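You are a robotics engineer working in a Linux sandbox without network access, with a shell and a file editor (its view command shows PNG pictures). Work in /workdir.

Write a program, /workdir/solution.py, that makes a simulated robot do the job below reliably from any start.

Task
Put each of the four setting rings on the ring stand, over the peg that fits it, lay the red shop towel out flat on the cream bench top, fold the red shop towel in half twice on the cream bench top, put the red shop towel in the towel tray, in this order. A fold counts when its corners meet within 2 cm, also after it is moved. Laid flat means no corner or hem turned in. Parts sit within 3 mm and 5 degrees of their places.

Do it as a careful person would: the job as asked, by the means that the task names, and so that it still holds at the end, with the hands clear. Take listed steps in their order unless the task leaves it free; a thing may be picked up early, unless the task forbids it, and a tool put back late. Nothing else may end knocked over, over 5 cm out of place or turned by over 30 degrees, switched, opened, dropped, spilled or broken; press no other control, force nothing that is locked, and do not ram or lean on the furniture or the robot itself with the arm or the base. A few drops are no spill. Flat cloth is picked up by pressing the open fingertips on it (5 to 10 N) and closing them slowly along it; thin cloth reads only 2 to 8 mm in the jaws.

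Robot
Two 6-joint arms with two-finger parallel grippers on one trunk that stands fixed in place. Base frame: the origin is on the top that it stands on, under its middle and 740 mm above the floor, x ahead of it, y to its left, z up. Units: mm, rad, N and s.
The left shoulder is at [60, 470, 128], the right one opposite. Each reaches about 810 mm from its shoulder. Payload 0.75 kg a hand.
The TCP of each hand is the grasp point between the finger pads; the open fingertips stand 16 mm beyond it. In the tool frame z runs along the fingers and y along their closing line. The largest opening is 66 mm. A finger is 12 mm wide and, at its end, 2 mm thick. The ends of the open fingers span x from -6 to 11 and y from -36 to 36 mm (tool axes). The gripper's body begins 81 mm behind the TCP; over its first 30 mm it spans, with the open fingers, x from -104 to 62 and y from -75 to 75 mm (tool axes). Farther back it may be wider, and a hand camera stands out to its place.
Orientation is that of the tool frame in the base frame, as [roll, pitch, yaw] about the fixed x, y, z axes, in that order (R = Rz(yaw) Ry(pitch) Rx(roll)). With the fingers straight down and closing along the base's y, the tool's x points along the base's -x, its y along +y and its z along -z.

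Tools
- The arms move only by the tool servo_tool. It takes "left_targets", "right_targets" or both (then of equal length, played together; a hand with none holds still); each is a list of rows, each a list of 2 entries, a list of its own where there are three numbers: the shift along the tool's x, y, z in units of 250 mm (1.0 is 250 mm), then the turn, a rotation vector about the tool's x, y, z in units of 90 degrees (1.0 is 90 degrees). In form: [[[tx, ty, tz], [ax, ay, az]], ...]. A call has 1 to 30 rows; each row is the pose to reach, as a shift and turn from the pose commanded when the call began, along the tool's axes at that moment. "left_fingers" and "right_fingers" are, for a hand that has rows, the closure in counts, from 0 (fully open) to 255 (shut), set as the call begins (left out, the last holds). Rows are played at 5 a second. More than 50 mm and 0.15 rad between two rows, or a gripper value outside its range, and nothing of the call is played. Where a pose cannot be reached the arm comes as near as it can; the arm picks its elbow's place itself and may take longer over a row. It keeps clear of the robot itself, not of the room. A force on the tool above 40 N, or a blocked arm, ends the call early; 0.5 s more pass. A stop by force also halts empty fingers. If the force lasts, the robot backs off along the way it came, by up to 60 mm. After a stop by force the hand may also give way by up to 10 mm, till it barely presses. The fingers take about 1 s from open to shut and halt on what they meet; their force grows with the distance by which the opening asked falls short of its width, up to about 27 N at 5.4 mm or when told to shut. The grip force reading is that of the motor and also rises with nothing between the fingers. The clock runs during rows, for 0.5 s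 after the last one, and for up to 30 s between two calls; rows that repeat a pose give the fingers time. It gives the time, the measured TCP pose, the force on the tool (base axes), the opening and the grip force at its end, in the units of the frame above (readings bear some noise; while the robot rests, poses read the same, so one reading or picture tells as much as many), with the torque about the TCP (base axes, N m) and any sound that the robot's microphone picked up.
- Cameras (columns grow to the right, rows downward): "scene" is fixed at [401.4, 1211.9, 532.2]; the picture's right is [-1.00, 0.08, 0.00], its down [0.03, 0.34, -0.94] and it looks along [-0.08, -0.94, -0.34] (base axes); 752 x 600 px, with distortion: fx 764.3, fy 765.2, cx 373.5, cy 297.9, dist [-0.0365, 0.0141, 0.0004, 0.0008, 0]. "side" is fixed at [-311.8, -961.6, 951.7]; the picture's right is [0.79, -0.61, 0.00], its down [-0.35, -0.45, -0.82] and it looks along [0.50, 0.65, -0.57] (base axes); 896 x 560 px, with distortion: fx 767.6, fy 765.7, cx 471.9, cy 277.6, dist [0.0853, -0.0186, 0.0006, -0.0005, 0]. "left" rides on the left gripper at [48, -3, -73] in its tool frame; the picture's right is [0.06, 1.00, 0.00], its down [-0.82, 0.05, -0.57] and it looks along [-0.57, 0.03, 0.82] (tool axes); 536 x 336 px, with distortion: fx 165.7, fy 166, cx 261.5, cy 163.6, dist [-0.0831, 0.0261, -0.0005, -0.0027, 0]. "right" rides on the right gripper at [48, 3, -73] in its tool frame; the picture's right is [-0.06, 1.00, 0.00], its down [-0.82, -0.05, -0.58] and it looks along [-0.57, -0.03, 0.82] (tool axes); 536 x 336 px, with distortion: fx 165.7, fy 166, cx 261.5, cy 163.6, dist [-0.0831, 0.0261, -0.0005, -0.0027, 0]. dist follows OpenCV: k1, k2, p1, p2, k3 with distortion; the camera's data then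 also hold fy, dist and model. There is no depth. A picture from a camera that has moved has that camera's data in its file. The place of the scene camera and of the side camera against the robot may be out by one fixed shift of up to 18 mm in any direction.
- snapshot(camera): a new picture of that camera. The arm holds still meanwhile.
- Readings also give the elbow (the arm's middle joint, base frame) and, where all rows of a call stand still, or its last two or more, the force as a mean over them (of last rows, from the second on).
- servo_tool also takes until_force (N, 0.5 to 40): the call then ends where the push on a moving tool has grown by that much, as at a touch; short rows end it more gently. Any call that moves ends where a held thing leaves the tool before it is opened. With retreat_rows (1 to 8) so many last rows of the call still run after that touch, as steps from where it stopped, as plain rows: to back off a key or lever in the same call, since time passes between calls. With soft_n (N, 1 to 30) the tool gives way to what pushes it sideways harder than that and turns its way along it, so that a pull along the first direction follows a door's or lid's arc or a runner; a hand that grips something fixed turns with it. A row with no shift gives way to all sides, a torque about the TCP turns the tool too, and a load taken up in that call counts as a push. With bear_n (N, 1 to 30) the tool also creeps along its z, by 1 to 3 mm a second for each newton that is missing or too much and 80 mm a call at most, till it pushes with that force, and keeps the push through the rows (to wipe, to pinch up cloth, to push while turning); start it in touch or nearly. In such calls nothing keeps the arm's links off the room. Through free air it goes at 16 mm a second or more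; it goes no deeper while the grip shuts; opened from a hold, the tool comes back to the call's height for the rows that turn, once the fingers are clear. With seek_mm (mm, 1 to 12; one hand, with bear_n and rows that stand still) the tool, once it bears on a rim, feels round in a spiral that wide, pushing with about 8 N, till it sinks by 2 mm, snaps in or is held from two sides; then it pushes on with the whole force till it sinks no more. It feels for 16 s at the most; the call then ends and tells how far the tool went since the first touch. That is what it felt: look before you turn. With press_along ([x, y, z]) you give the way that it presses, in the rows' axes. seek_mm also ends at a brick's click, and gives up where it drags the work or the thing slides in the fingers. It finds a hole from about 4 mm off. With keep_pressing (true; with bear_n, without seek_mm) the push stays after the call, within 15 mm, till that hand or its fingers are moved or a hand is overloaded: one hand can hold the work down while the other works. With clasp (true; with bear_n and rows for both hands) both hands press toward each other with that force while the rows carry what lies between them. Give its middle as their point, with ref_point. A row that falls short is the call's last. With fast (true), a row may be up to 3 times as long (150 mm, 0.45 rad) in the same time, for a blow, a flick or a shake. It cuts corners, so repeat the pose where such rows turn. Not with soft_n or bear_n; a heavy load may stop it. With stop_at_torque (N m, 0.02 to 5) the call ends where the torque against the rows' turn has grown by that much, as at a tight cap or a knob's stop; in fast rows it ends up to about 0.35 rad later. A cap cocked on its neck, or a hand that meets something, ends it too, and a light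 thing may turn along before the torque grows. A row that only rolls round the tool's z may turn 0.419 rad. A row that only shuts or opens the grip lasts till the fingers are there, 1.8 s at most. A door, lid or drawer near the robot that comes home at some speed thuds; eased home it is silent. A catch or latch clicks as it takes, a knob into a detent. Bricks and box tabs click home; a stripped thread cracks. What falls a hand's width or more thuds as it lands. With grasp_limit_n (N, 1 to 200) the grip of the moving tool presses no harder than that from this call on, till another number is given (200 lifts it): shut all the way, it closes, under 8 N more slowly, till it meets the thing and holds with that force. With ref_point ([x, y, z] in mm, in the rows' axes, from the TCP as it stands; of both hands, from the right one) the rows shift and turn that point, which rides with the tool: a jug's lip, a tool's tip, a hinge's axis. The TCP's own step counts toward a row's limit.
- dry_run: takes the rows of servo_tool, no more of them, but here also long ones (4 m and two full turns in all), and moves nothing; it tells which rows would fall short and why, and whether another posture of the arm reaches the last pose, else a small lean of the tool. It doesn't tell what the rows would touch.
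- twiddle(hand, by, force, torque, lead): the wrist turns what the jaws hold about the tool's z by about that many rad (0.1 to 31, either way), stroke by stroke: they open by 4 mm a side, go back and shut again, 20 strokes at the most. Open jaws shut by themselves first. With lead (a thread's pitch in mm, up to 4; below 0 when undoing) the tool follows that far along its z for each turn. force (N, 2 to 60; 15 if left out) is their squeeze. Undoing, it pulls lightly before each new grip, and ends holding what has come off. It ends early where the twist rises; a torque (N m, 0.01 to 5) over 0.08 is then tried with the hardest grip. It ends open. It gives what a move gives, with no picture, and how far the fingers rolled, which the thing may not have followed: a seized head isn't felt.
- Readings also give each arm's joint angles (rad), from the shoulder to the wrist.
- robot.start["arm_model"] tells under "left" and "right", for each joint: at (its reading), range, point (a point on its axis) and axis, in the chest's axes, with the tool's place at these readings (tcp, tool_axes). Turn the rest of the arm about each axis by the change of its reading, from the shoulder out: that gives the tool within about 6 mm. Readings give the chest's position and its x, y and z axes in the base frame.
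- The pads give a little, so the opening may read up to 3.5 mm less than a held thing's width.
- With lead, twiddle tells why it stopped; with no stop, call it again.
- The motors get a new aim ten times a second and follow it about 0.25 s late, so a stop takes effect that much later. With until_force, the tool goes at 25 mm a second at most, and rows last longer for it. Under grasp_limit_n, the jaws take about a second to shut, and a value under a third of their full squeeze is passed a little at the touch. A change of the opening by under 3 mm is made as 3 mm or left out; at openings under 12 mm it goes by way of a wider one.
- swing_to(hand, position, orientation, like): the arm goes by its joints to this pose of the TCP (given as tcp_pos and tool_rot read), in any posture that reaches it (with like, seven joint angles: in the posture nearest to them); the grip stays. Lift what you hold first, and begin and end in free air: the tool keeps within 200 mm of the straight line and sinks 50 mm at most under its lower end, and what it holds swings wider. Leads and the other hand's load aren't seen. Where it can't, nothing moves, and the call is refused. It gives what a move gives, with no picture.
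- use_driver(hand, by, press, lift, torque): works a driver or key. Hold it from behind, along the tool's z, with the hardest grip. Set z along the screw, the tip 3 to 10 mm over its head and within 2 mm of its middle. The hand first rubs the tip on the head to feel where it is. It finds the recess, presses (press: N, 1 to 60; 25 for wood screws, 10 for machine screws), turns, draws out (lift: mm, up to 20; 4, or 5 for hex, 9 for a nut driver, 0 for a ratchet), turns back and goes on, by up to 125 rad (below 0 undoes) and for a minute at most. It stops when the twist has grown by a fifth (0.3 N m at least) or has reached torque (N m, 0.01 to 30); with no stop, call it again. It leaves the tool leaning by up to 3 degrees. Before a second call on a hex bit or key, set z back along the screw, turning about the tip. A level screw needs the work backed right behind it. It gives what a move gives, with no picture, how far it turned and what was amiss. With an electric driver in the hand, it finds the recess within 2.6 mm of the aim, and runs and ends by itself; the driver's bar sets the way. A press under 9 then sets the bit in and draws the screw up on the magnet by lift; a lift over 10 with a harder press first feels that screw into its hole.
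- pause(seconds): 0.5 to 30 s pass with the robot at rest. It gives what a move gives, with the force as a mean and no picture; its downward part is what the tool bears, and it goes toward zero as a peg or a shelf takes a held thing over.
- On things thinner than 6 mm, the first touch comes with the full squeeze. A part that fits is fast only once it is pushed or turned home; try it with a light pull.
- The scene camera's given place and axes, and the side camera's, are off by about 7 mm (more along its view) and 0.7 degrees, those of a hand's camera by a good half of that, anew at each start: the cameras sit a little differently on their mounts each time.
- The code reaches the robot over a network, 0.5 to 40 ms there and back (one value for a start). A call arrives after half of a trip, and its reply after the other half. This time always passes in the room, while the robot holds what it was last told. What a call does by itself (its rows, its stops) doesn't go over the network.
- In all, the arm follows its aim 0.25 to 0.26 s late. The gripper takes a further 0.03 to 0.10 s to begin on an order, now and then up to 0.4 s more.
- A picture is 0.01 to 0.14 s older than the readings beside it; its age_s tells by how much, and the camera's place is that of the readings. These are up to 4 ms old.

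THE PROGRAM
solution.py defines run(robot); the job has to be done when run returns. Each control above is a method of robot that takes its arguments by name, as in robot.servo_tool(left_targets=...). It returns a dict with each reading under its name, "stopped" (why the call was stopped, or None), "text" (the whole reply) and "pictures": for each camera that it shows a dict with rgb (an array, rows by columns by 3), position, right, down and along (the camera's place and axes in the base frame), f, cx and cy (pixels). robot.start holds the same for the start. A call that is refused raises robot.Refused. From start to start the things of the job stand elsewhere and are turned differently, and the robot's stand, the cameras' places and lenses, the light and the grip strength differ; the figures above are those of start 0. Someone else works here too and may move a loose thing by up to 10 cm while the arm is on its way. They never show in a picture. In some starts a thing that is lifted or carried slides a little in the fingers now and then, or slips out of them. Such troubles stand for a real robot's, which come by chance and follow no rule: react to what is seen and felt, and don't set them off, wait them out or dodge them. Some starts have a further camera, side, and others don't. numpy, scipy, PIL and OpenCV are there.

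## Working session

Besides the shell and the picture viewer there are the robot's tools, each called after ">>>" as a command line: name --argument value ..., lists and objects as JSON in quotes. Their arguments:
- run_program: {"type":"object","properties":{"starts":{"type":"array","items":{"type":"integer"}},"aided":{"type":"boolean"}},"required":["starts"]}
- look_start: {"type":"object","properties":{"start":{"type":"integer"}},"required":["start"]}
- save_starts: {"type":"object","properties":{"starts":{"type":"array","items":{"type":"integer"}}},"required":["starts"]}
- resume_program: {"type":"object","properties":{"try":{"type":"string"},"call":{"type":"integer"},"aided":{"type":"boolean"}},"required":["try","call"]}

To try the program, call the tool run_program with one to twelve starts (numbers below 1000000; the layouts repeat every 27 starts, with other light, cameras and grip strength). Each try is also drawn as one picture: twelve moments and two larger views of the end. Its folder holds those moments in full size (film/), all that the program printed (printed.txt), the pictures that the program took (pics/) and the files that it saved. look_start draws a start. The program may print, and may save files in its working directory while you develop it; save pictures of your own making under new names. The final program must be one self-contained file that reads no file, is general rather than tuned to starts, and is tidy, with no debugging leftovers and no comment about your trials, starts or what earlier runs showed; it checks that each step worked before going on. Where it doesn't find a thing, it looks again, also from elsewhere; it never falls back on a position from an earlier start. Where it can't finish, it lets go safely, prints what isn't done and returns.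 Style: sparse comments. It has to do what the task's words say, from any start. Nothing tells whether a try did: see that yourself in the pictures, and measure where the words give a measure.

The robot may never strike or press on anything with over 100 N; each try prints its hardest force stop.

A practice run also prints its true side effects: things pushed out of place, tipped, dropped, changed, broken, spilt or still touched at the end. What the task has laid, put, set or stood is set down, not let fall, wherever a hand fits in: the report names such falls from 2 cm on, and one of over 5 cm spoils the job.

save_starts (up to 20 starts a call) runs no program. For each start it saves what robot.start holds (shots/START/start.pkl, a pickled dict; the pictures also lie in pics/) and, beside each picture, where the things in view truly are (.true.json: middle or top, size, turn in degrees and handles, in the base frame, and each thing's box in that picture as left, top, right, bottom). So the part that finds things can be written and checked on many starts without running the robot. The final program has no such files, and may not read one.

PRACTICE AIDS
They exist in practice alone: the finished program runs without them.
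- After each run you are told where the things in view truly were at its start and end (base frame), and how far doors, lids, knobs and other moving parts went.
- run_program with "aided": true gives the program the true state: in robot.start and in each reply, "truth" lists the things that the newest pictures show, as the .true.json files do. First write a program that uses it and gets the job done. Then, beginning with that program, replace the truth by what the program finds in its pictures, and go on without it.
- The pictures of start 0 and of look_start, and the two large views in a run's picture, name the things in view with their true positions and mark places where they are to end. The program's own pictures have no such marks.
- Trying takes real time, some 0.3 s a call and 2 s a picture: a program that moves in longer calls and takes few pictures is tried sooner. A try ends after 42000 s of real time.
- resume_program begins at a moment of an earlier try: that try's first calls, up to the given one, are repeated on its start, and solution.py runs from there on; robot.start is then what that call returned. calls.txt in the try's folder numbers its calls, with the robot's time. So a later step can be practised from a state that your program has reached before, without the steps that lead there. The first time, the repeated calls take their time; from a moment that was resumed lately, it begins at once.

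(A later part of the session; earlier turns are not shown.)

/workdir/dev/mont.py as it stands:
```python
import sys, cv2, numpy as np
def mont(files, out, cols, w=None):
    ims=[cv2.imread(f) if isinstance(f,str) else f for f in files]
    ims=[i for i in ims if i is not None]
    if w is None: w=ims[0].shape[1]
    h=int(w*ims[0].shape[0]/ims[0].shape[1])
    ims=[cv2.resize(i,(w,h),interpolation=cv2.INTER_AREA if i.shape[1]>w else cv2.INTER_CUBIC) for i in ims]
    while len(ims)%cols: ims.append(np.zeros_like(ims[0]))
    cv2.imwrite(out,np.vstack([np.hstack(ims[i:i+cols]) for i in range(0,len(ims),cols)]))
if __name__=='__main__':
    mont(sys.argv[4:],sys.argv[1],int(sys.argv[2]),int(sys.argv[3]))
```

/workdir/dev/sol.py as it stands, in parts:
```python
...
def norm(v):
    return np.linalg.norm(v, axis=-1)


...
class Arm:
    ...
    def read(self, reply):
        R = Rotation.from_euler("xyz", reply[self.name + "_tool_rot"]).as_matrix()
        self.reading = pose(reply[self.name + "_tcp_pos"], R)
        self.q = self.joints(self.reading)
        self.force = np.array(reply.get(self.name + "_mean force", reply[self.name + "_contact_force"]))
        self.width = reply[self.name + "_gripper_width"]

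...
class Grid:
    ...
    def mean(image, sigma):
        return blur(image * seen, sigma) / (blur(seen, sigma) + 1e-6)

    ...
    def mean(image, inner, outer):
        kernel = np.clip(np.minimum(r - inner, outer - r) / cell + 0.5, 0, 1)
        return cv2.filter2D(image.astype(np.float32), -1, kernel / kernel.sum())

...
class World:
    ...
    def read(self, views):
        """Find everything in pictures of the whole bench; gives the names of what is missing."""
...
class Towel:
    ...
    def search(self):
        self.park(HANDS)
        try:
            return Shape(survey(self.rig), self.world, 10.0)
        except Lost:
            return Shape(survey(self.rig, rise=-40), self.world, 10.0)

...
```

View /tmp/m.png

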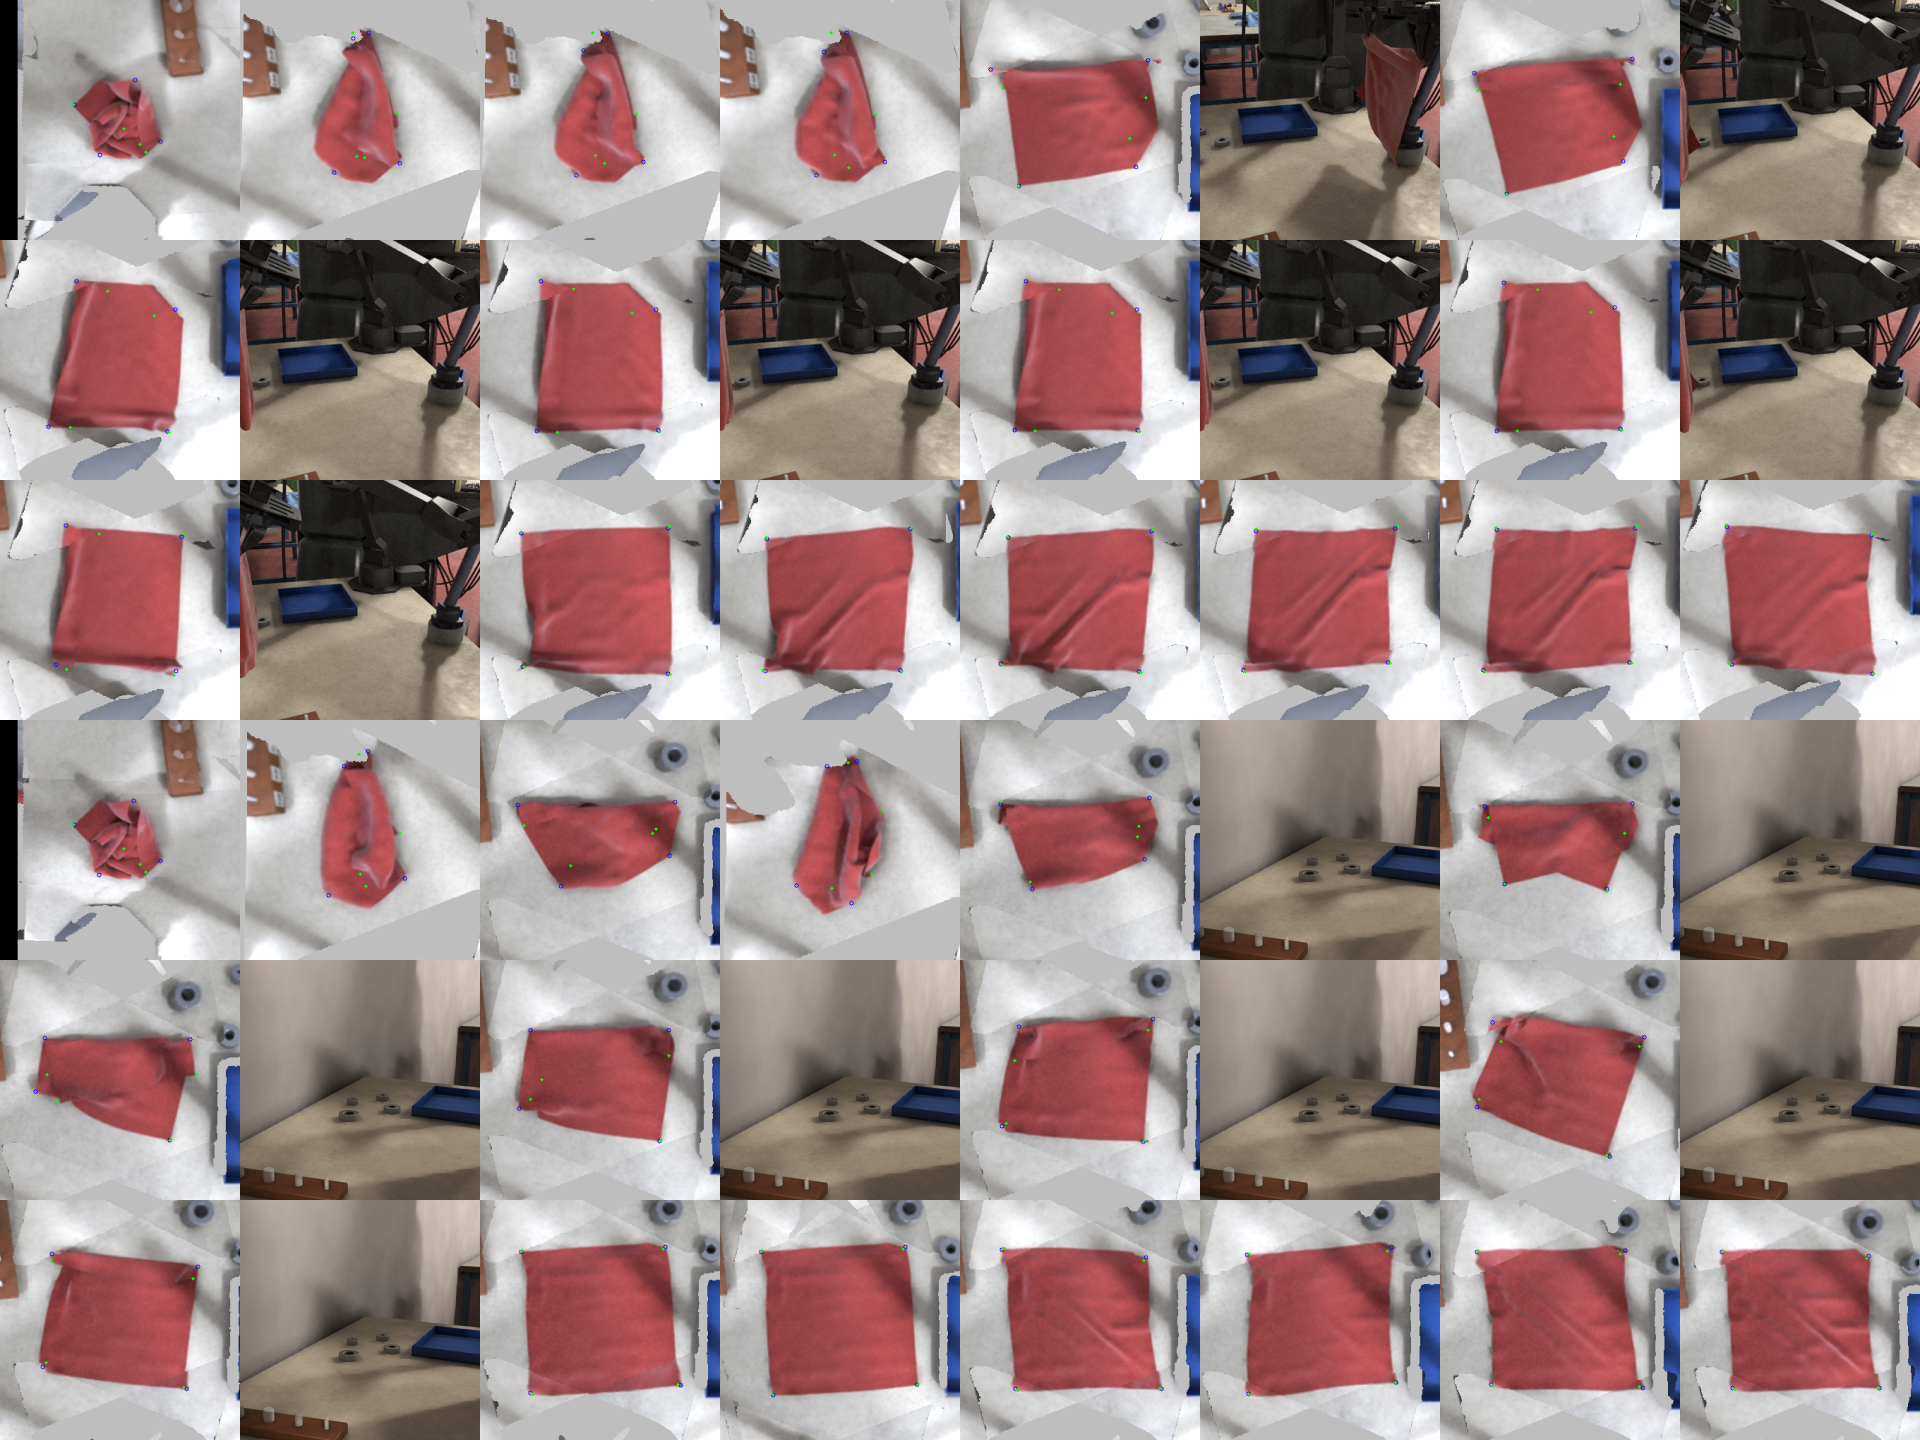

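```bash
cd /workdir && for d in runs/069_*; do echo $d; grep -h "hang1\|hang2" -A1 $d/log.txt | grep "hang\|shape" | sed 's/len.*true//' | cut -c1-150 | head -3; done; python3 dev/mont.py /tmp/m.png 6 320 $(for s in 13 21 37 40 46 48 64 67 73; do ls runs/069_start$s/*hang[12].png | head -2; done)
```

```text
runs/069_start10
[139 194s]   hang1 [[71, 92, 187], [96, 51, 62], [94, -1, 200], [127, 93, 402]]
[142 204s] shape area 0.42  [[277, 100, 4], [252, 89, 1], [365, 17, 1], [533, 104, 3]] 0.37 38.00
[151 230s]   hang2 [[143, -89, 258], [120, -153, 251], [135, 84, 97], [119, 204, 290]]
runs/069_start13
[199 295s]   hang1 [[72, 124, 170], [88, 35, 72], [139, 125, 266], [99, 98, 400]]
[202 305s] shape area 0.35  [[316, 104, 1], [218, -18, 12], [360, 180, 1], [501, 114, 1]] 0.36 38.00
[211 326s]   hang2 [[-3, 12, 142], [134, -137, 273], [46, 39, 197], [83, 182, 294]]
runs/069_start19
[211 321s]   hang1 [[73, 76, 416], [102, 88, 318], [80, 87, 179], [143, 39, 174]]
[214 331s] shape area 0.34  [[483, 71, 21], [464, 167, 1], [304, 127, 1], [331, 62, 1]] 0.33 62.00
[224 359s]   hang2 [[98, 142, 290], [74, 184, 201], [47, -48, 248], [117, -45, 158]]
runs/069_start21
[199 291s]   hang1 [[124, 119, 169], [49, 66, 128], [60, 54, 304], [140, 81, 349]]
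[202 301s] shape area 0.46  [[308, 101, 1], [197, 109, 2], [381, 6, 2], [464, 22, 1]] 0.39 53.00
[211 326s]   hang2 [[71, 28, 104], [120, -134, 278], [137, 79, 182], [118, 195, 218]]
runs/069_start37
[139 194s]   hang1 [[85, 99, 189], [72, 38, 64], [180, 2, 201], [127, 91, 403]]
[142 204s] shape area 0.39  [[272, 81, 2], [274, 98, 1], [366, 12, 1], [537, 107, 1]] 0.34 42.00
[171 261s]   hang2 [[63, -99, 298], [147, -128, 128], [109, 150, 71], [114, 195, 283]]
runs/069_start40
[199 296s]   hang1 [[61, 125, 174], [85, 52, 83], [77, 93, 254], [110, 94, 399]]
[202 306s] shape area 0.34  [[271, 91, 2], [242, 3, 16], [312, 144, 1], [517, 110, 1]] 0.35 45.00
[212 335s]   hang2 [[106, -13, 138], [154, -166, 277], [86, 40, 188], [94, 187, 285]]
runs/069_start46
[217 325s]   hang1 [[73, 78, 416], [133, 109, 335], [110, 49, 299], [83, 9, 203]]
[220 335s] shape area 0.38  [[483, 75, 21], [494, 174, 1], [405, 129, 2], [338, 8, 1]] 0.36 63.00
[229 363s]   hang2 [[95, 119, 298], [91, 163, 204], [73, -83, 154], [85, -116, 288]]
runs/069_start48
[199 303s]   hang1 [[107, 111, 181], [34, 72, 144], [48, 71, 314], [110, 92, 376]]
[202 313s] shape area 0.37  [[344, 78, 1], [207, 95, 1], [366, 55, 7], [481, 107, 6]] 0.34 41.00
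[211 335s]   hang2 [[68, 37, 102], [130, -115, 281], [140, 85, 178], [86, 179, 269]]
runs/069_start64
[139 194s]   hang1 [[66, 93, 191], [88, 46, 65], [140, -23, 204], [127, 91, 405]]
[142 204s] shape area 0.45  [[276, 98, 6], [273, 110, 1], [398, 34, 1], [532, 107, 1]] 0.41 42.00
[150 229s]   hang2 [[158, -50, 198], [112, -91, 277], [151, 67, 105], [89, 204, 319]]
runs/069_start67
[199 296s]   hang1 [[63, 124, 181], [95, 61, 86], [72, 77, 262], [108, 105, 407]]
[202 306s] shape area 0.34  [[304, 109, 10], [239, -15, 5], [375, 101, 1], [516, 112, 1]] 0.31 43.00
[212 332s]   hang2 [[55, 19, 110], [110, -148, 293], [77, 29, 209], [91, 189, 287]]
runs/069_start73
[199 296s]   hang1 [[149, 42, 108], [67, 13, 93], [84, 103, 276], [148, 89, 324]]
[202 306s] shape area 0.39  [[319, 86, 1], [206, 37, 1], [380, 122, 30], [456, 115, 1]] 0.36 44.00
[211 330s]   hang2 [[91, 3, 78], [110, -149, 289], [107, 86, 211], [95, 235, 209]]
runs/069_start75
[199 293s]   hang1 [[150, 76, 166], [62, 99, 120], [58, 80, 303], [115, 42, 341]]
[202 303s] shape area 0.41  [[299, 79, 1], [208, 126, 1], [365, 27, 8], [440, 37, 1]] 0.37 57.00
[211 328s]   hang2 [[88, 16, 95], [120, -138, 281], [133, 74, 178], [109, 190, 226]]
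```

View /tmp/m.png

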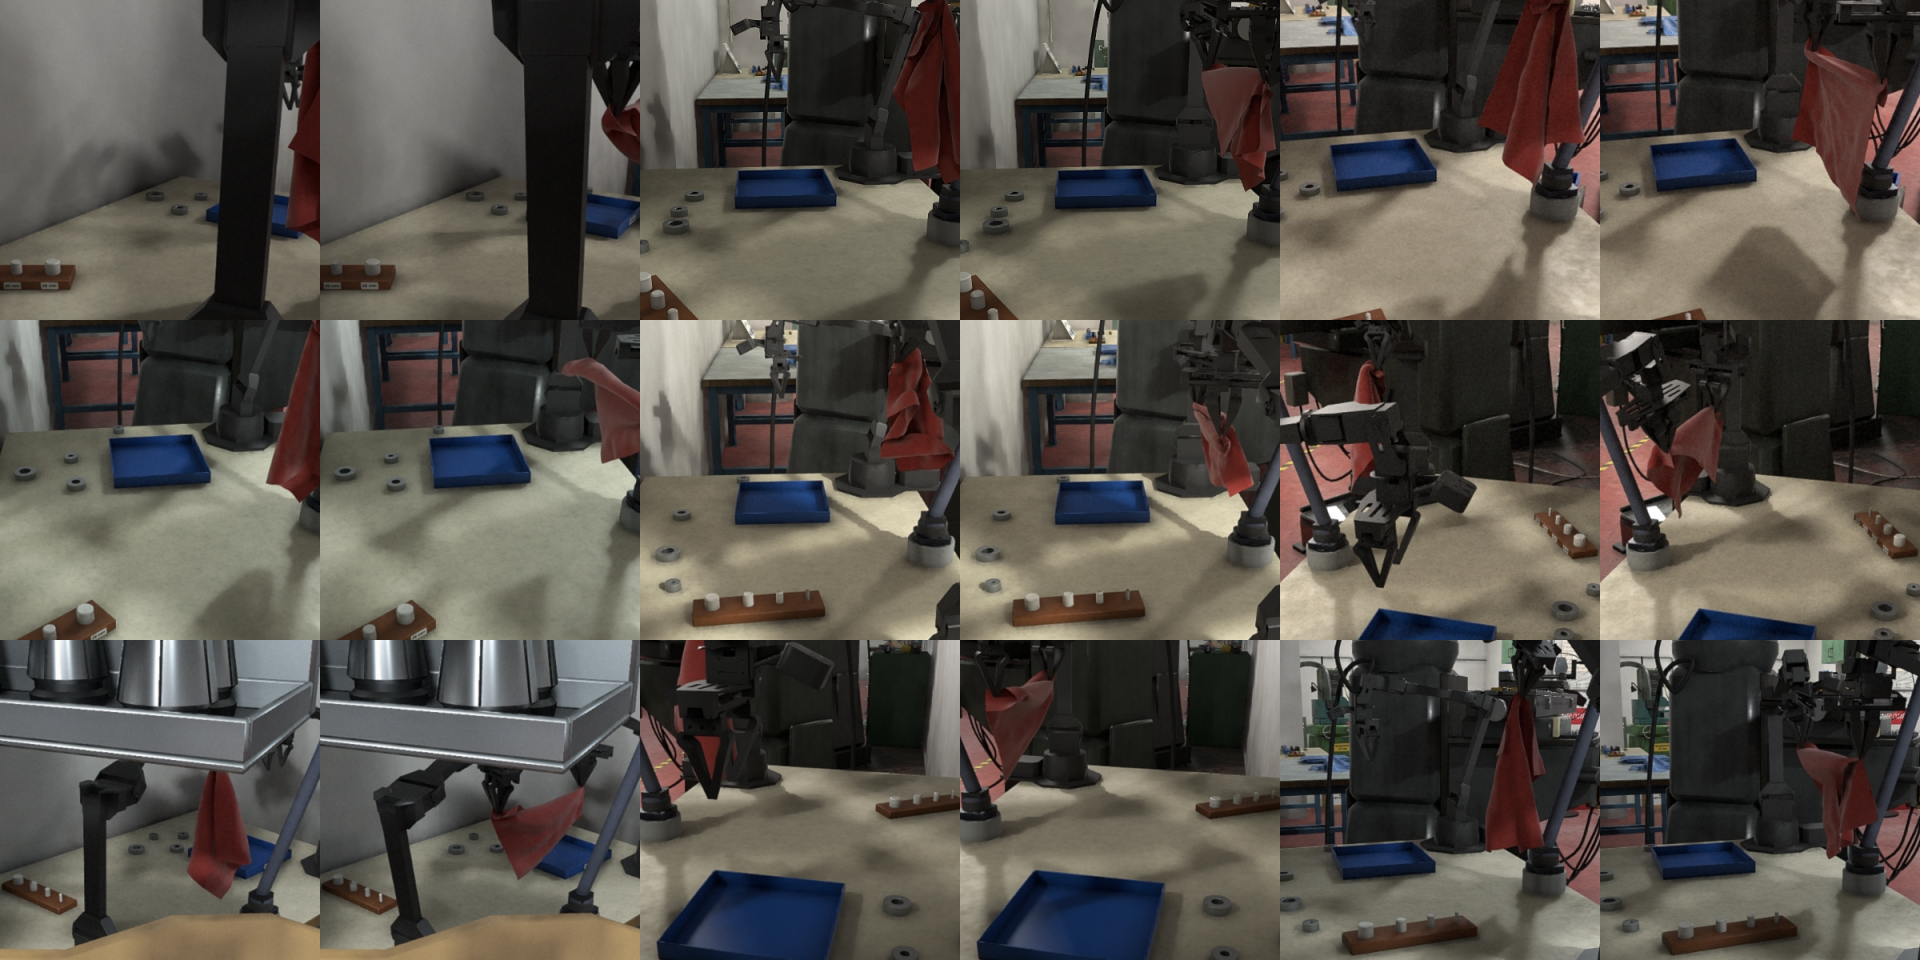

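```bash
cd /workdir && cat > dev/chain.py <<'E'
import numpy as np, cv2, sys
def sim(rows,L=265,N=14,hook=0.0,mu=0.35,c=11.,damp=1.0,tau=0.1,x0=0,z0=315,T=None,slow=1.0):
    l=L/N; g=9810.; dt=2e-4; B=g*c**3
    P=np.array([[x0,z0-i*l] for i in range(N+1)],float); V=np.zeros_like(P)
    rest=np.zeros(N-1); rest[-2:]=hook/2
    a=-np.pi/2
    for i in range(1,N):
        a+=rest[i-1]; P[i+1]=P[i]+l*np.array([np.cos(a),np.sin(a)])
    W=np.vstack([[x0,z0],[x0,z0]+np.cumsum(rows,0)]); ts=np.arange(len(W))*0.2*slow; h=W[0].astype(float); hv=np.zeros(2); out=[]; k=4e6
    for n in range(int((ts[-1]+0.6)/dt)):
        t=n*dt; aim=np.array([np.interp(t,ts,W[:,0]),np.interp(t,ts,W[:,1])]); w=2/tau; hv+=dt*(w*w*(aim-h)-2*w*hv); h=h+dt*hv
        E=np.diff(P,axis=0); d=np.linalg.norm(E,axis=1); U=E/d[:,None]; f=(k*(d-l)+300*(np.diff(V,axis=0)*U).sum(1))[:,None]*U
        A=np.zeros_like(P); A[:-1]+=f; A[1:]-=f; A[:,1]-=g; A-=damp*V
        ang=np.arctan2(U[:,1],U[:,0]); Nn=np.stack([-U[:,1],U[:,0]],1); om=(np.diff(V,axis=0)*Nn).sum(1)/l
        M=B/l/l*((np.diff(ang)-rest+np.pi)%(2*np.pi)-np.pi+0.02*np.diff(om)); q=(np.r_[M,0]-np.r_[0,M])[:,None]/l*Nn; A[1:]+=q; A[:-1]-=q
        V+=dt*A; hit=(P[:,1]+dt*V[:,1]<0); dv=np.where(hit,-P[:,1]/dt-V[:,1],0); V[:,1]+=dv; V[:,0]-=np.clip(V[:,0],-mu*dv,mu*dv)
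        P+=dt*V; P[0]=h; V[0]=hv
        if n%int(0.07/dt)==0: out.append(P.copy())
    return out
def draw(out):
    im=np.full((180,400,3),255,np.uint8)
    for i,P in enumerate(out):
        t=i/len(out); cv2.polylines(im,[np.round((P*[.5,-.5]+[220,175])*8).astype(np.int32)],False,(255*(1-t),0,255*t),1,cv2.LINE_AA,3)
    return im
if __name__=='__main__':
    R={'ramp':[(20,-6)]*8+[(14,-14)]*16,
       'jerk':[(100,-100),(100,-100),(100,-70),(40,-25)],
       'f80':[(-80,0),(-80,0),(80,-110),(100,-100),(90,-60),(40,-25)],
       'f110':[(-110,0),(-110,0),(80,-110),(100,-100),(90,-60),(40,-25)],
       'f110b':[(-110,0),(-110,-20),(20,-130),(80,-100),(60,-35),(20,-10)]}
    rows=[]
    for n,r in R.items():
        ims=[]
        for kw in (dict(hook=1.0),dict(hook=2.0),dict(hook=1.0,damp=4),dict(hook=1.0,slow=1.5,tau=0.2)):
            o=sim(r,**kw); ims.append(draw(o)); print(n,kw,'len %.0f'%(o[-1][0,0]-o[-1][-1,0]),'min x %.0f'%min(p[:,0].min() for p in o),'end %.0f'%o[-1][0,0])
        rows.append(np.hstack(ims))
    cv2.imwrite('/tmp/m.png',np.vstack(rows))
E
python3 dev/chain.py
```

```text
ramp {'hook': 1.0} len 208 min x -5 end 384
ramp {'hook': 2.0} len 206 min x -13 end 384
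ramp {'hook': 1.0, 'damp': 4} len 212 min x -3 end 384
ramp {'hook': 1.0, 'slow': 1.5, 'tau': 0.2} len 212 min x -5 end 384
jerk {'hook': 1.0} len 258 min x -31 end 340
jerk {'hook': 2.0} len 258 min x -12 end 340
jerk {'hook': 1.0, 'damp': 4} len 223 min x -21 end 340
jerk {'hook': 1.0, 'slow': 1.5, 'tau': 0.2} len 260 min x -5 end 340
f80 {'hook': 1.0} len 258 min x -248 end 150
f80 {'hook': 2.0} len 258 min x -250 end 150
f80 {'hook': 1.0, 'damp': 4} len 184 min x -189 end 150
f80 {'hook': 1.0, 'slow': 1.5, 'tau': 0.2} len 260 min x -206 end 150
f110 {'hook': 1.0} len 257 min x -336 end 90
f110 {'hook': 2.0} len 259 min x -336 end 90
f110 {'hook': 1.0, 'damp': 4} len 222 min x -252 end 90
f110 {'hook': 1.0, 'slow': 1.5, 'tau': 0.2} len 261 min x -284 end 90
f110b {'hook': 1.0} len 146 min x -316 end -40
f110b {'hook': 2.0} len 185 min x -329 end -40
f110b {'hook': 1.0, 'damp': 4} len 71 min x -255 end -40
f110b {'hook': 1.0, 'slow': 1.5, 'tau': 0.2} len 223 min x -291 end -40
```

View /tmp/m.png

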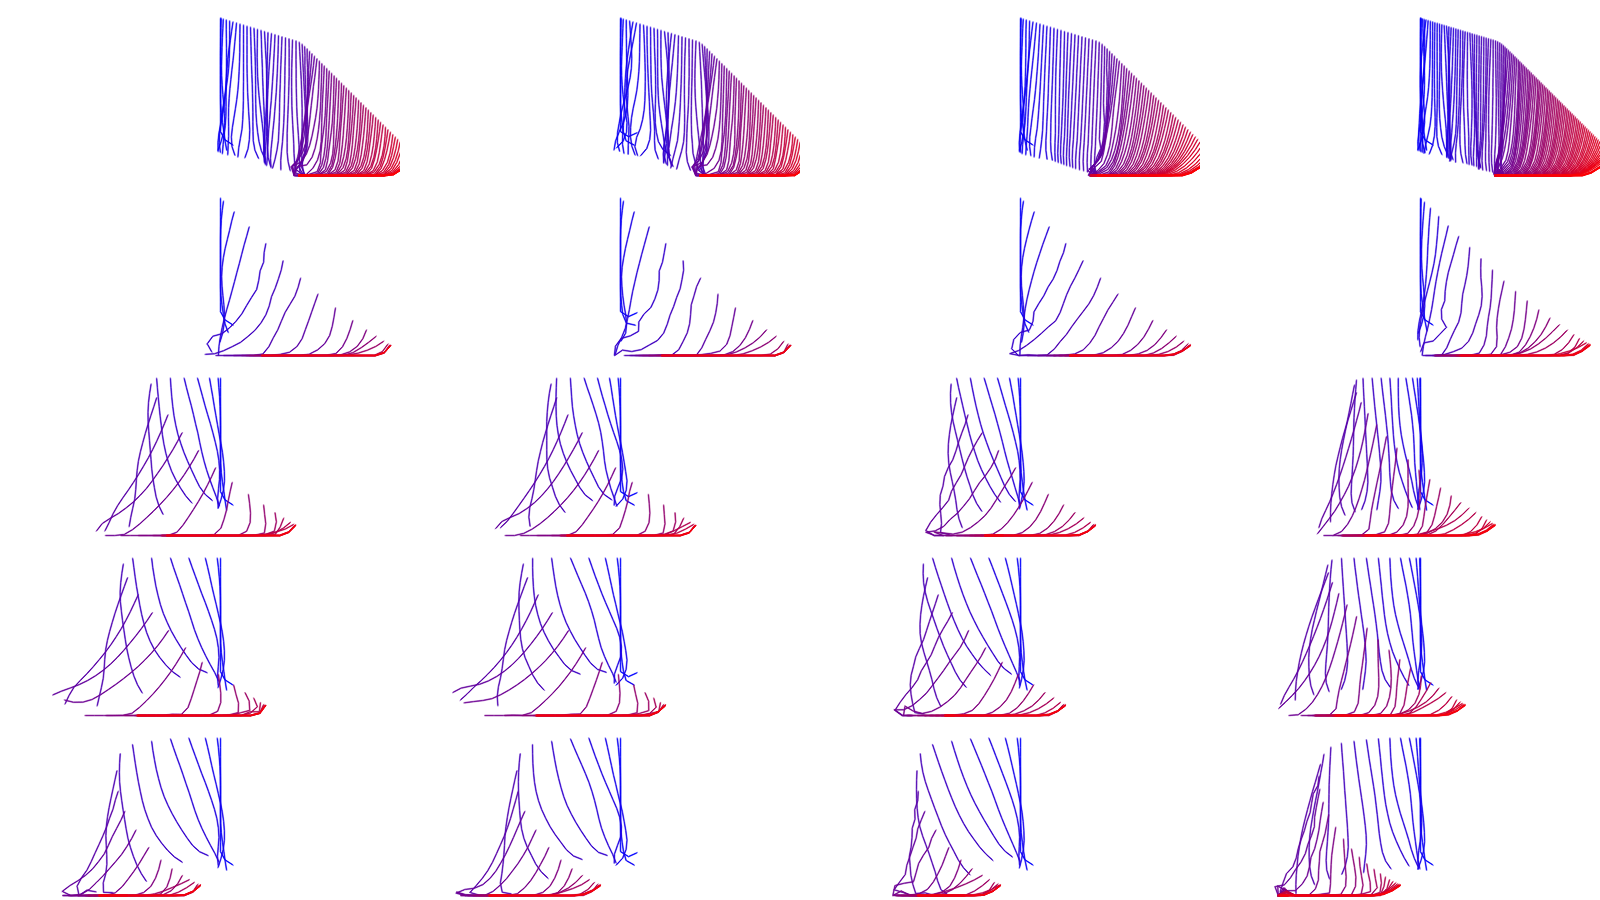

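```bash
cd /workdir && cat > /tmp/c2.py <<'E'
import sys; sys.path.insert(0,'/workdir/dev')
from chain import *
R={'lay':([(-100,0),(-100,0),(115,-55),(100,-105),(75,-95),(30,-25),(15,-20)],dict()),
   'lay85':([(-85,0),(-85,0),(115,-65),(100,-105),(75,-85),(30,-25),(15,-20)],dict()),
   'trail':([(-60,0),(-100,0),(-70,0),(110,-90),(90,-115),(75,-115),(35,-50),(15,-25)],dict(L=370,N=19,z0=430)),
   'unf':([(-85,0),(-85,0),(115,-65),(100,-105),(65,-50),(30,-25),(15,-20)],dict(L=210,N=11,z0=280))}
rows=[]
for n,(r,k) in R.items():
    ims=[]
    for kw in (dict(hook=1.0,damp=0.3),dict(hook=2.0),dict(hook=1.0,damp=4),dict(hook=1.0,slow=1.5,tau=0.2)):
        o=sim(r,**kw,**k); ims.append(draw(o)); print(n,kw,'len %.0f'%(o[-1][0,0]-o[-1][-1,0]),'min x %.0f'%min(p[:,0].min() for p in o),'end %.0f'%o[-1][0,0])
    rows.append(np.hstack(ims))
cv2.imwrite('/tmp/m.png',np.vstack(rows))
E
python3 /tmp/c2.py; grep -n "def slide_stand" -A32 src/d_rings.py; grep -v creep runs/069_start13/log.txt | head -20 | cut -c1-160
```

```text
lay {'hook': 1.0, 'damp': 0.3} len 182 min x -312 end 135
lay {'hook': 2.0} len 212 min x -298 end 135
lay {'hook': 1.0, 'damp': 4} len 261 min x -243 end 135
lay {'hook': 1.0, 'slow': 1.5, 'tau': 0.2} len 213 min x -253 end 135
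lay85 {'hook': 1.0, 'damp': 0.3} len 189 min x -269 end 165
lay85 {'hook': 2.0} len 212 min x -256 end 165
lay85 {'hook': 1.0, 'damp': 4} len 262 min x -205 end 165
lay85 {'hook': 1.0, 'slow': 1.5, 'tau': 0.2} len 231 min x -215 end 165
trail {'hook': 1.0, 'damp': 0.3} len 242 min x -367 end 95
trail {'hook': 2.0} len 282 min x -344 end 95
trail {'hook': 1.0, 'damp': 4} len 302 min x -276 end 95
trail {'hook': 1.0, 'slow': 1.5, 'tau': 0.2} len 261 min x -276 end 95
unf {'hook': 1.0, 'damp': 0.3} len 116 min x -244 end 155
unf {'hook': 2.0} len 138 min x -234 end 155
unf {'hook': 1.0, 'damp': 4} len 207 min x -204 end 155
unf {'hook': 1.0, 'slow': 1.5, 'tau': 0.2} len 207 min x -200 end 155
310:    def slide_stand(self, next_slide):
311-        """Slide the stand and look at it again until `next_slide` is content."""
312-        for _ in range(6):
313-            try:
314-                self.check_stand()
315-                i, shift = next_slide()
316-                if norm(shift) < 12:
317-                    return True
318-                self.drag(i, shift)
319-            except Lost:
320-                look_around(self.rig, self.world)
321-            except Trouble as trouble:
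322-                dbg('TROUBLE', trouble)  #DBG
323-                self.rig.pause()
324-        return False
325-
326-    def move_aside(self, area, half):
327-        def next_slide():
328-            return 2, self.way_out(area, half) * self.way_out(area, half - 20).any()
329-
330-        self.home = self.world.stand
331-        if next_slide()[1].any():
332-            self.slide_stand(next_slide)
333-
334-    def put_back(self):
335-        def next_slide():
336-            off = pegs_of(self.home) - pegs_of(self.world.stand)
337-            return (2, off[2]) if norm(off[2]) > 12 else (0, off[0] * (norm(off[0]) > 20))
338-
339-        if self.home is not None:
340-            self.world.heap = None
341-            if not self.slide_stand(next_slide):
342-                raise Trouble("the ring stand isn't back in its place")
[0 0s] begin 09:58:50
[66 74s] calib 28 2760 median 0.51 good 0.91
[66 74s] calib 14 4801 median 0.45 good 0.92
[66 74s] calib 4 4890 median 0.45 good 0.91
[66 74s] across 2066 [[-16.34  -1.41  -4.14  54.25  30.19   5.5    2.07   4.05 -10.37  -1.21   2.19   1.35]
 [ 26.56   6.82  -3.52 -80.03  19.61 -49.09  -0.32  -1.93   0.44   4.41  -6.1   -5.2 ]]
[66 74s] missing []
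[68 98s] check stand [575.08 301.51   3.73] 0.99 [(np.float64(0.54), np.float64(0.08)), (np.float64(1.0), np.float64(0.0)), (np.float64(1.0), np.float64(0.0)), 
[74 109s] drag middle left [ 0. 60.  0.] cost 1.88 width 18.40
[78 114s] check stand [574.64 301.2    3.73] 0.99 [(np.float64(0.5), np.float64(0.12)), (np.float64(1.0), np.float64(0.0)), (np.float64(1.0), np.float64(0.0)), 
[84 126s] drag middle left [ 0. 60.  0.] cost 1.88 width 18.40
[88 131s] check stand [574.76 301.79   3.73] 0.99 [(np.float64(0.54), np.float64(0.12)), (np.float64(1.0), np.float64(0.0)), (np.float64(1.0), np.float64(0.0)),
[94 143s] drag middle left [ 0. 60.  0.] cost 1.88 width 18.40
[98 148s] check stand [574.74 302.51   3.73] 0.99 [(np.float64(0.58), np.float64(0.08)), (np.float64(1.0), np.float64(0.0)), (np.float64(1.0), np.float64(0.0)),
[104 160s] drag middle left [ 0. 60.  0.] cost 1.87 width 18.40
[108 165s] check stand [574.73 301.57   3.73] 0.99 [(np.float64(0.58), np.float64(0.08)), (np.float64(1.0), np.float64(0.0)), (np.float64(1.0), np.float64(0.0))
[114 176s] drag middle left [ 0. 60.  0.] cost 1.88 width 18.40
[118 181s] check stand [574.86 301.52   3.74] 0.99 [(np.float64(0.58), np.float64(0.08)), (np.float64(1.0), np.float64(0.0)), (np.float64(1.0), np.float64(0.0))
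[124 193s] drag middle left [ 0. 60.  0.] cost 1.88 width 18.40
[126 196s] KEEP aside
```

View /tmp/m.png

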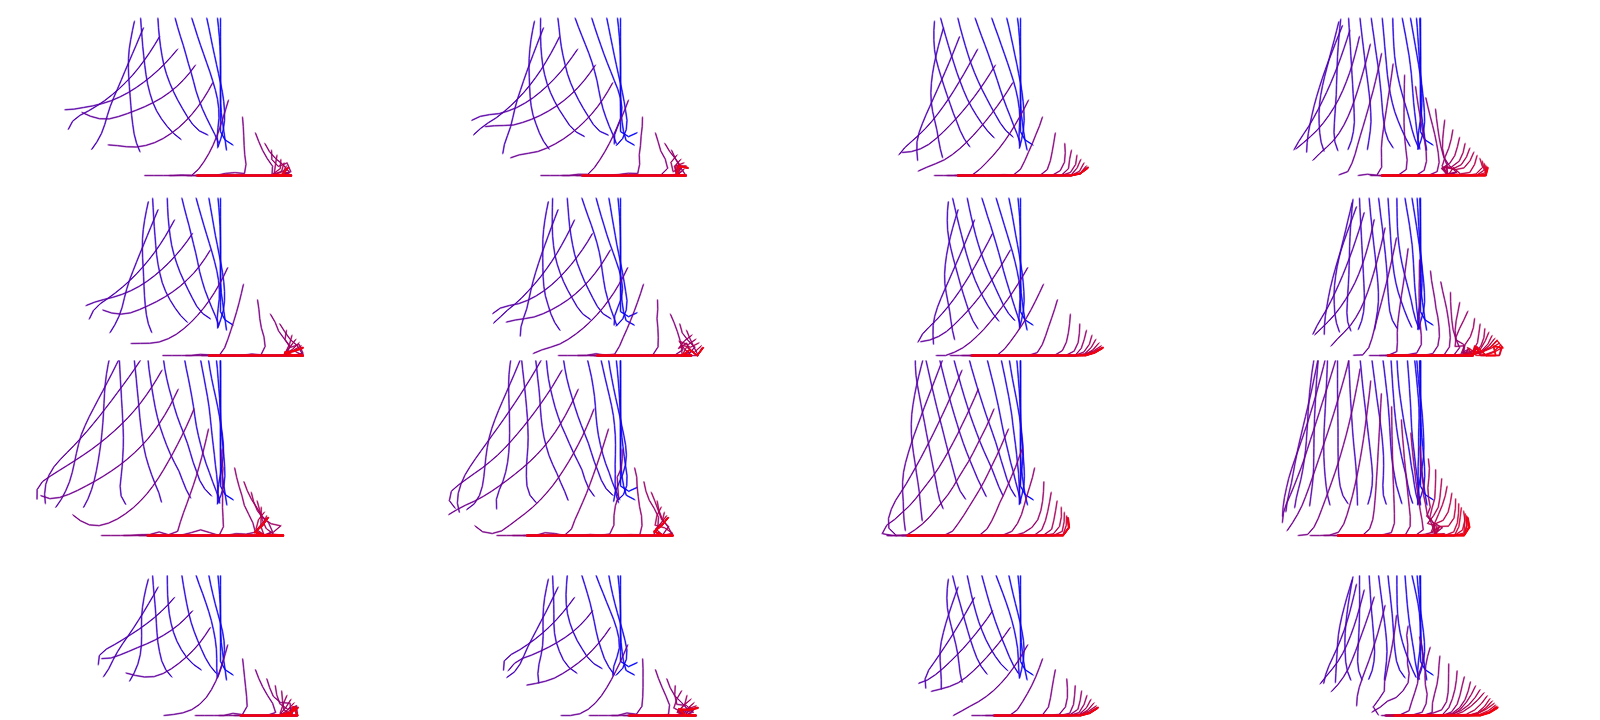

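```bash
cd /workdir && cat > dev/chain2.py <<'E'
import numpy as np, sys
def sim(W,L,hook,mu,damp,tau,slow,N=12,c=11.):
    M_=len(W); l=(L/N)[:,None]; g=9810.; dt=5e-4; B=g*c**3; k=6e5
    rest=np.zeros((M_,N-1)); rest[:,-2:]=hook[:,None]/2
    P=W[:,:1]+np.c_[np.zeros(M_),np.cumsum(l*np.exp(1j*(-np.pi/2+0.5*np.c_[np.zeros(M_),np.cumsum(rest,1)])),1)]; V=0*P
    h=W[:,0].copy(); hv=0*h; I=np.arange(M_); K=W.shape[1]-1; minx=np.zeros(M_); land=np.full(M_,np.nan); Z=np.zeros((M_,1))
    for n in range(-1000,int((K*0.2*slow.max()+0.4)/dt)):
        s=np.clip(n*dt/0.2/slow,0,K-1e-6); i=s.astype(int); aim=W[I,i]+(s-i)*(W[I,i+1]-W[I,i]); w=2/tau; hv+=dt*(w*w*(aim-h)-2*w*hv); h=h+dt*hv
        E=np.diff(P); d=abs(E); U=E/d; r=np.diff(V)/U; f=(k*(d-l)+200*r.real)*U
        M=B/l/l*(np.angle(U[:,1:]/U[:,:-1])-rest+0.01*np.diff(r.imag)/l); f-=(np.hstack([M,Z])-np.hstack([Z,M]))/l*1j*U
        A=-1j*g-(damp[:,None] if n>0 else 15)*V; A[:,:-1]+=f; A[:,1:]-=f
        V+=dt*A; dv=np.maximum(-P.imag/dt-V.imag,0); V+=1j*dv-np.clip(V.real,-mu[:,None]*dv,mu[:,None]*dv)
        P+=dt*V; P[:,0]=h; V[:,0]=hv; minx=np.minimum(minx,P[:,-1].real)
        land=np.where(np.isnan(land)&(dv.max(1)>0),np.angle(-1j*(P[:,-5]-P[:,-3]))*-1,land)
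    return (P[:,0]-P[:,-1]).real-L,minx,land
L0=float(sys.argv[1]); SPAN=float(sys.argv[2]); OUT=float(sys.argv[3]); NB=int(sys.argv[4]); rs=np.random.RandomState(0)
def rows(p):
    r=np.r_[[-p[1]]*NB,p[2]-1j*p[3],p[4]-1j*p[5],p[6]-1j*p[7]]; r=r*np.minimum(1,140/abs(r)); W=1j*(L0+np.clip(p[0],35,90))+np.r_[0,np.cumsum(r)]
    W=W.real+1j*np.maximum(W.imag,60); end=W.real.min()+SPAN+15j
    return np.r_[W,W[-1]+(end-W[-1])*np.arange(1,5)/4]
m=np.array([50,90,70,110,70,100,50,40.]); s=np.array([15,20,30,20,30,20,30,30.]); n,q=24,16
for it in range(7):
    C=m+s*rs.randn(n,8); C[0]=m; W=np.repeat([rows(p) for p in C],q,0); u=lambda a,b:np.tile(rs.permutation(np.linspace(a,b,q)),n)
    e,mx,land=sim(W,u(L0-25,L0+10),u(0.5,2.5),u(0.3,0.6),u(0.3,3),u(0.08,0.2),u(1,1.25))
    e=e.reshape(n,q); land=land.reshape(n,q); out=(W[:,-1].real-mx).reshape(n,q)
    sc=(e>-20).mean(1)+0.7*np.minimum(land,1.0).mean(1)-0.01*np.maximum(out-OUT,0).mean(1); o=np.argsort(-sc)[:5]
    print(it,m.round(),(e[0]>-20).mean(),np.percentile(land[0],[0,50,100]).round(2),out[0].max().round()); m=C[o].mean(0); s=0.5*s+0.5*C[o].std(0)
print(rows(m).round())
E
(python3 dev/chain2.py 262 320 410 2 > /tmp/a.txt & python3 dev/chain2.py 360 330 440 3 > /tmp/b.txt; wait); cat /tmp/a.txt /tmp/b.txt
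```

```text
0 [ 50.  90.  70. 110.  70. 100.  50.  40.] 0.875 [0.17 0.67 0.95] 430.0
1 [ 55. 101.  88.  98.  52. 113.  51.  33.] 0.9375 [0.26 0.94 1.32] 429.0
2 [ 46.  95. 102.  81.  35. 120.  46.  23.] 1.0 [0.4  1.01 1.34] 423.0
3 [ 45.  99. 104.  74.  14. 123.  55.  17.] 1.0 [0.89 1.03 1.34] 432.0
4 [ 38. 104. 111.  84.  18. 124.  51.  12.] 0.9375 [-0.06  0.98  1.86] 438.0
5 [ 47. 107. 116.  77.  21. 129.  41.   6.] 0.9375 [0.75 1.12 1.82] 436.0
6 [ 29. 101. 114.  73.  27. 136.  51.   8.] 1.0 [0.76 1.12 1.65] 440.0
[   0.+297.j -100.+297.j -200.+297.j  -84.+222.j  -47. +87.j    5. +80.j
   34. +64.j   63. +48.j   91. +31.j  120. +15.j]
0 [ 50.  90.  70. 110.  70. 100.  50.  40.] 0.875 [0.08 0.4  0.85] 460.0
1 [ 62. 100.  74. 107.  30. 106.  50.  40.] 0.6875 [0.06 0.66 0.97] 482.0
2 [ 65.  92.  82. 105.  20. 115.  52.  43.] 0.8125 [0.18 0.67 0.91] 476.0
3 [ 75.  94.  95. 112.  12. 119.  50.  21.] 0.9375 [0.59 0.71 1.03] 471.0
4 [ 75.  98. 100. 125.   6. 118.  43.  12.] 0.9375 [0.25 0.67 1.15] 496.0
5 [ 84.  97. 110. 128.   6. 123.  46.  -1.] 0.875 [0.46 0.69 1.03] 482.0
6 [ 88.  87. 111. 124.  -5. 129.  66.  11.] 0.875 [0.53 0.68 1.  ] 470.0
[   0.+448.j  -92.+448.j -184.+448.j -277.+448.j -184.+343.j -195.+208.j
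 -123.+199.j  -79.+153.j  -35.+107.j    9. +61.j   53. +15.j]
```

```bash
cd /workdir && cat > dev/f1.py <<'E'
import sys,re,glob,numpy as np
np.set_printoptions(precision=0,suppress=True)
for d in sorted(sum([glob.glob('runs/%s_*'%r) for r in sys.argv[1:]],[])):
    L=open(d+'/log.txt').read().splitlines()
    for i,l in enumerate(L):
        if 'shape area' in l: prev=np.array(eval(re.search(r'true (\[\[.*\]\])',l)[1]),float)
        if ' hang4 ' in l:
            H=np.array(eval(l.split('hang4')[1]),float); A=[x for x in L[i:] if 'shape area' in x]
            if not A: continue
            C=np.array(eval(re.search(r'true (\[\[.*\]\])',A[0])[1]),float); P=prev
            o=np.argsort(P[:,1]); (rn,rf),(ln,lf)=[sorted(k,key=lambda k:P[k,0]) for k in (o[:2],o[2:])]
            ax=(P[rf]-P[rn]+P[lf]-P[ln])[:2]/2; ay=(P[ln]-P[rn]+P[lf]-P[rf])[:2]/2
            e=(C[ln]-C[rn]+C[lf]-C[rf])[:2]; e/=np.linalg.norm(e); R=np.array([[e[1],-e[0]],e])
            I=lambda v:np.round(v).astype(int).tolist()
            print(d[5:],l.split()[0][1:],'turn %.2f'%np.arctan2(-ay[0],ay[1]),'shear %3.0f'%(ax@ay/308),'len',I([np.linalg.norm((P[a]-P[b])[:2]) for a,b in((rn,rf),(ln,lf),(rn,ln),(rf,lf))]),'z',I(P[[rn,rf,ln,lf],2]),'hang far-near',I(H[rf]-H[rn]),I(H[lf]-H[ln]),'->',I(R@(C[rf]-C[rn])[:2]),I(R@(C[lf]-C[ln])[:2]))
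E
python3 dev/f1.py 051 068 | sed 's/, /,/g'
```

```text
068_start13 452 turn 0.06 shear   9 len [310,298,313,307] z [4,1,1,1] hang far-near [8,23,-7] [16,14,-1] -> [-6,18] [11,14]
068_start14 403 turn 0.01 shear  32 len [294,304,311,289] z [1,17,3,3] hang far-near [37,29,19] [22,6,-1] -> [40,38] [38,6]
068_start15 320 turn -0.03 shear  -5 len [313,313,315,311] z [1,2,1,1] hang far-near [15,3,-1] [2,-1,0] -> [6,-1] [8,-1]
068_start16 393 turn -0.05 shear -15 len [309,296,312,299] z [1,8,1,13] hang far-near [15,-3,2] [16,-17,15] -> [11,-4] [27,-18]
068_start18 374 turn 0.01 shear  -6 len [304,303,310,309] z [9,1,1,6] hang far-near [7,21,-28] [1,19,4] -> [-21,17] [4,16]
068_start18 412 turn 0.08 shear   4 len [308,312,315,312] z [2,1,1,1] hang far-near [4,13,-18] [8,12,1] -> [-12,12] [9,11]
068_start18 494 turn -0.00 shear  -2 len [311,313,318,314] z [1,1,4,4] hang far-near [12,-1,0] [16,-5,1] -> [11,-3] [7,-5]
068_start18 605 turn 0.01 shear   3 len [308,305,316,305] z [1,1,1,5] hang far-near [19,14,-3] [9,3,1] -> [16,9] [7,4]
068_start18 771 turn -0.02 shear  -3 len [310,308,316,308] z [1,8,1,1] hang far-near [22,7,-31] [4,2,-3] -> [-23,8] [3,-14]
068_start18 898 turn 0.06 shear  -2 len [312,306,314,309] z [4,6,1,9] hang far-near [14,-2,1] [7,-7,0] -> [10,-3] [7,-6]
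068_start18 1123 turn -0.01 shear  13 len [297,306,307,304] z [14,19,19,2] hang far-near [70,30,-58] [22,33,-4] -> [-27,49] [3,36]
068_start18 1222 turn -0.06 shear  14 len [304,307,311,301] z [8,15,12,1] hang far-near [23,27,-18] [-4,19,6] -> [8,31] [7,17]
068_start18 1348 turn 0.00 shear  -6 len [313,311,316,312] z [1,1,1,6] hang far-near [6,-3,-3] [5,-6,4] -> [1,-3] [11,-3]
068_start19 430 turn -0.07 shear  -4 len [297,308,308,309] z [17,13,1,5] hang far-near [35,-25,-7] [4,-15,-21] -> [10,-21] [-11,-12]
068_start20 401 turn -0.13 shear  17 len [305,299,293,310] z [1,8,21,1] hang far-near [6,4,-4] [36,19,-9] -> [2,3] [-7,20]
068_start21 422 turn 0.08 shear  14 len [315,300,293,312] z [1,1,14,6] hang far-near [2,-3,0] [24,20,-10] -> [7,-3] [-6,21]
068_start23 349 turn 0.01 shear  -2 len [306,301,303,307] z [8,2,1,1] hang far-near [11,-9,5] [5,-6,-28] -> [11,-12] [-25,-6]
068_start23 611 turn 0.07 shear  19 len [292,308,305,306] z [1,21,1,8] hang far-near [42,27,-17] [15,26,5] -> [10,55] [15,24]
```

```bash
cd /workdir && cat > dev/f1b.py <<'E'
import sys,re,glob,numpy as np
out=[]
for d in sorted(sum([glob.glob('runs/%s*'%r) for r in sys.argv[1:]],[])):
    try: L=open(d+'/log.txt').read().splitlines()
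    except: continue
    S={}; prev=None
    for i,l in enumerate(L):
        if 'shape area' in l: prev=np.array(eval(re.search(r'true (\[\[.*\]\])',l)[1]),float)
        m=re.search(r'(pressed|shut) (\w+) at \[(.*?)\] err \[(.*?)\] .* F (\S+) w (\S+)',l)
        if m: S[m[1],m[2]]=np.array(m[3].split(),float)+np.array(m[4].split(),float)[:2],float(m[5]),float(m[6])
        if ' hang4 ' in l and prev is not None:
            H=np.array(eval(l.split('hang4')[1]),float); P=prev
            o=np.argsort(P[:,1])
            for h,k in (('right',o[:2]),('left',o[2:])):
                n,f=sorted(k,key=lambda k:P[k,0]); u=(P[f]-P[n])[:2]; ln=np.linalg.norm(u); u/=ln
                if ln<303: continue
                c=(P[f]+P[n])[:2]/2; v=np.array([-u[1],u[0]])*(1 if h=='right' else -1)
                out.append(((S['shut',h][0]-c)@u,'%s %s %s pressed %.1f inset %.0f W %.0f F %.0f w %.1f  dz %d'%(d[5:],l.split()[0][1:],h,(S['pressed',h][0]-c)@u,(S['shut',h][0]-c)@v,S['pressed',h][2],S['pressed',h][1],S['shut',h][2],H[f,2]-H[n,2])))
for a,b in sorted(out): print('%5.1f'%a,b)
E
python3 dev/f1b.py 04 05 068
```

```text
-12.8 068_start18 1123 left pressed -12.4 inset 9 W 44 F 11 w 4.4  dz -4
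-11.5 068_start18 1222 left pressed -12.0 inset 13 W 44 F 10 w 3.0  dz 6
-11.4 068_start18 771 right pressed -10.9 inset 17 W 44 F 11 w 3.7  dz -31
-11.3 068_start18 1348 right pressed -10.0 inset 19 W 44 F 11 w 5.5  dz -3
-11.2 068_start18 374 right pressed -10.3 inset 12 W 44 F 10 w 3.0  dz -28
-10.7 068_start21 422 right pressed -10.8 inset 13 W 44 F 10 w 3.1  dz 0
-10.1 068_start18 1222 right pressed -9.6 inset 13 W 44 F 11 w 2.2  dz -18
 -9.6 068_start18 771 left pressed -10.2 inset 13 W 44 F 11 w 3.3  dz -3
 -8.4 068_start13 452 right pressed -8.3 inset 9 W 44 F 11 w 6.5  dz -7
 -8.3 068_start15 320 left pressed -8.4 inset 13 W 44 F 11 w 2.7  dz 0
 -8.2 068_start18 412 left pressed -8.8 inset 13 W 44 F 11 w 4.1  dz 1
 -8.1 068_start18 898 right pressed -7.8 inset 14 W 44 F 11 w 3.7  dz 1
 -8.1 068_start18 605 right pressed -9.1 inset 15 W 44 F 11 w 3.7  dz -3
 -7.9 068_start18 374 left pressed -6.6 inset 16 W 44 F 11 w 1.9  dz 4
 -7.9 068_start18 898 left pressed -8.2 inset 15 W 44 F 11 w 6.7  dz 0
 -7.7 068_start18 412 right pressed -7.7 inset 18 W 44 F 11 w 4.4  dz -18
 -7.5 068_start18 1348 left pressed -7.8 inset 13 W 44 F 11 w 3.0  dz 4
 -7.3 068_start18 494 left pressed -7.8 inset 12 W 44 F 11 w 3.0  dz 1
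 -7.2 068_start18 494 right pressed -7.4 inset 18 W 44 F 10 w 4.4  dz 0
 -7.0 068_start15 320 right pressed -7.0 inset 19 W 44 F 11 w 2.7  dz -1
 -5.9 068_start18 605 left pressed -6.3 inset 11 W 44 F 11 w 2.2  dz 1
 -4.1 068_start19 430 left pressed -4.0 inset 9 W 44 F 11 w 2.8  dz -21
 -3.6 068_start16 393 right pressed -2.9 inset 11 W 44 F 11 w 5.6  dz 2
 -3.5 068_start20 401 right pressed -4.4 inset 13 W 44 F 11 w 2.4  dz -4
 -2.9 068_start14 403 left pressed -2.1 inset 11 W 44 F 11 w 3.1  dz -1
 -1.4 068_start23 349 right pressed -2.6 inset 10 W 44 F 9 w 5.8  dz 5
 -0.2 068_start23 611 left pressed -0.1 inset 10 W 44 F 11 w 4.1  dz 5
```

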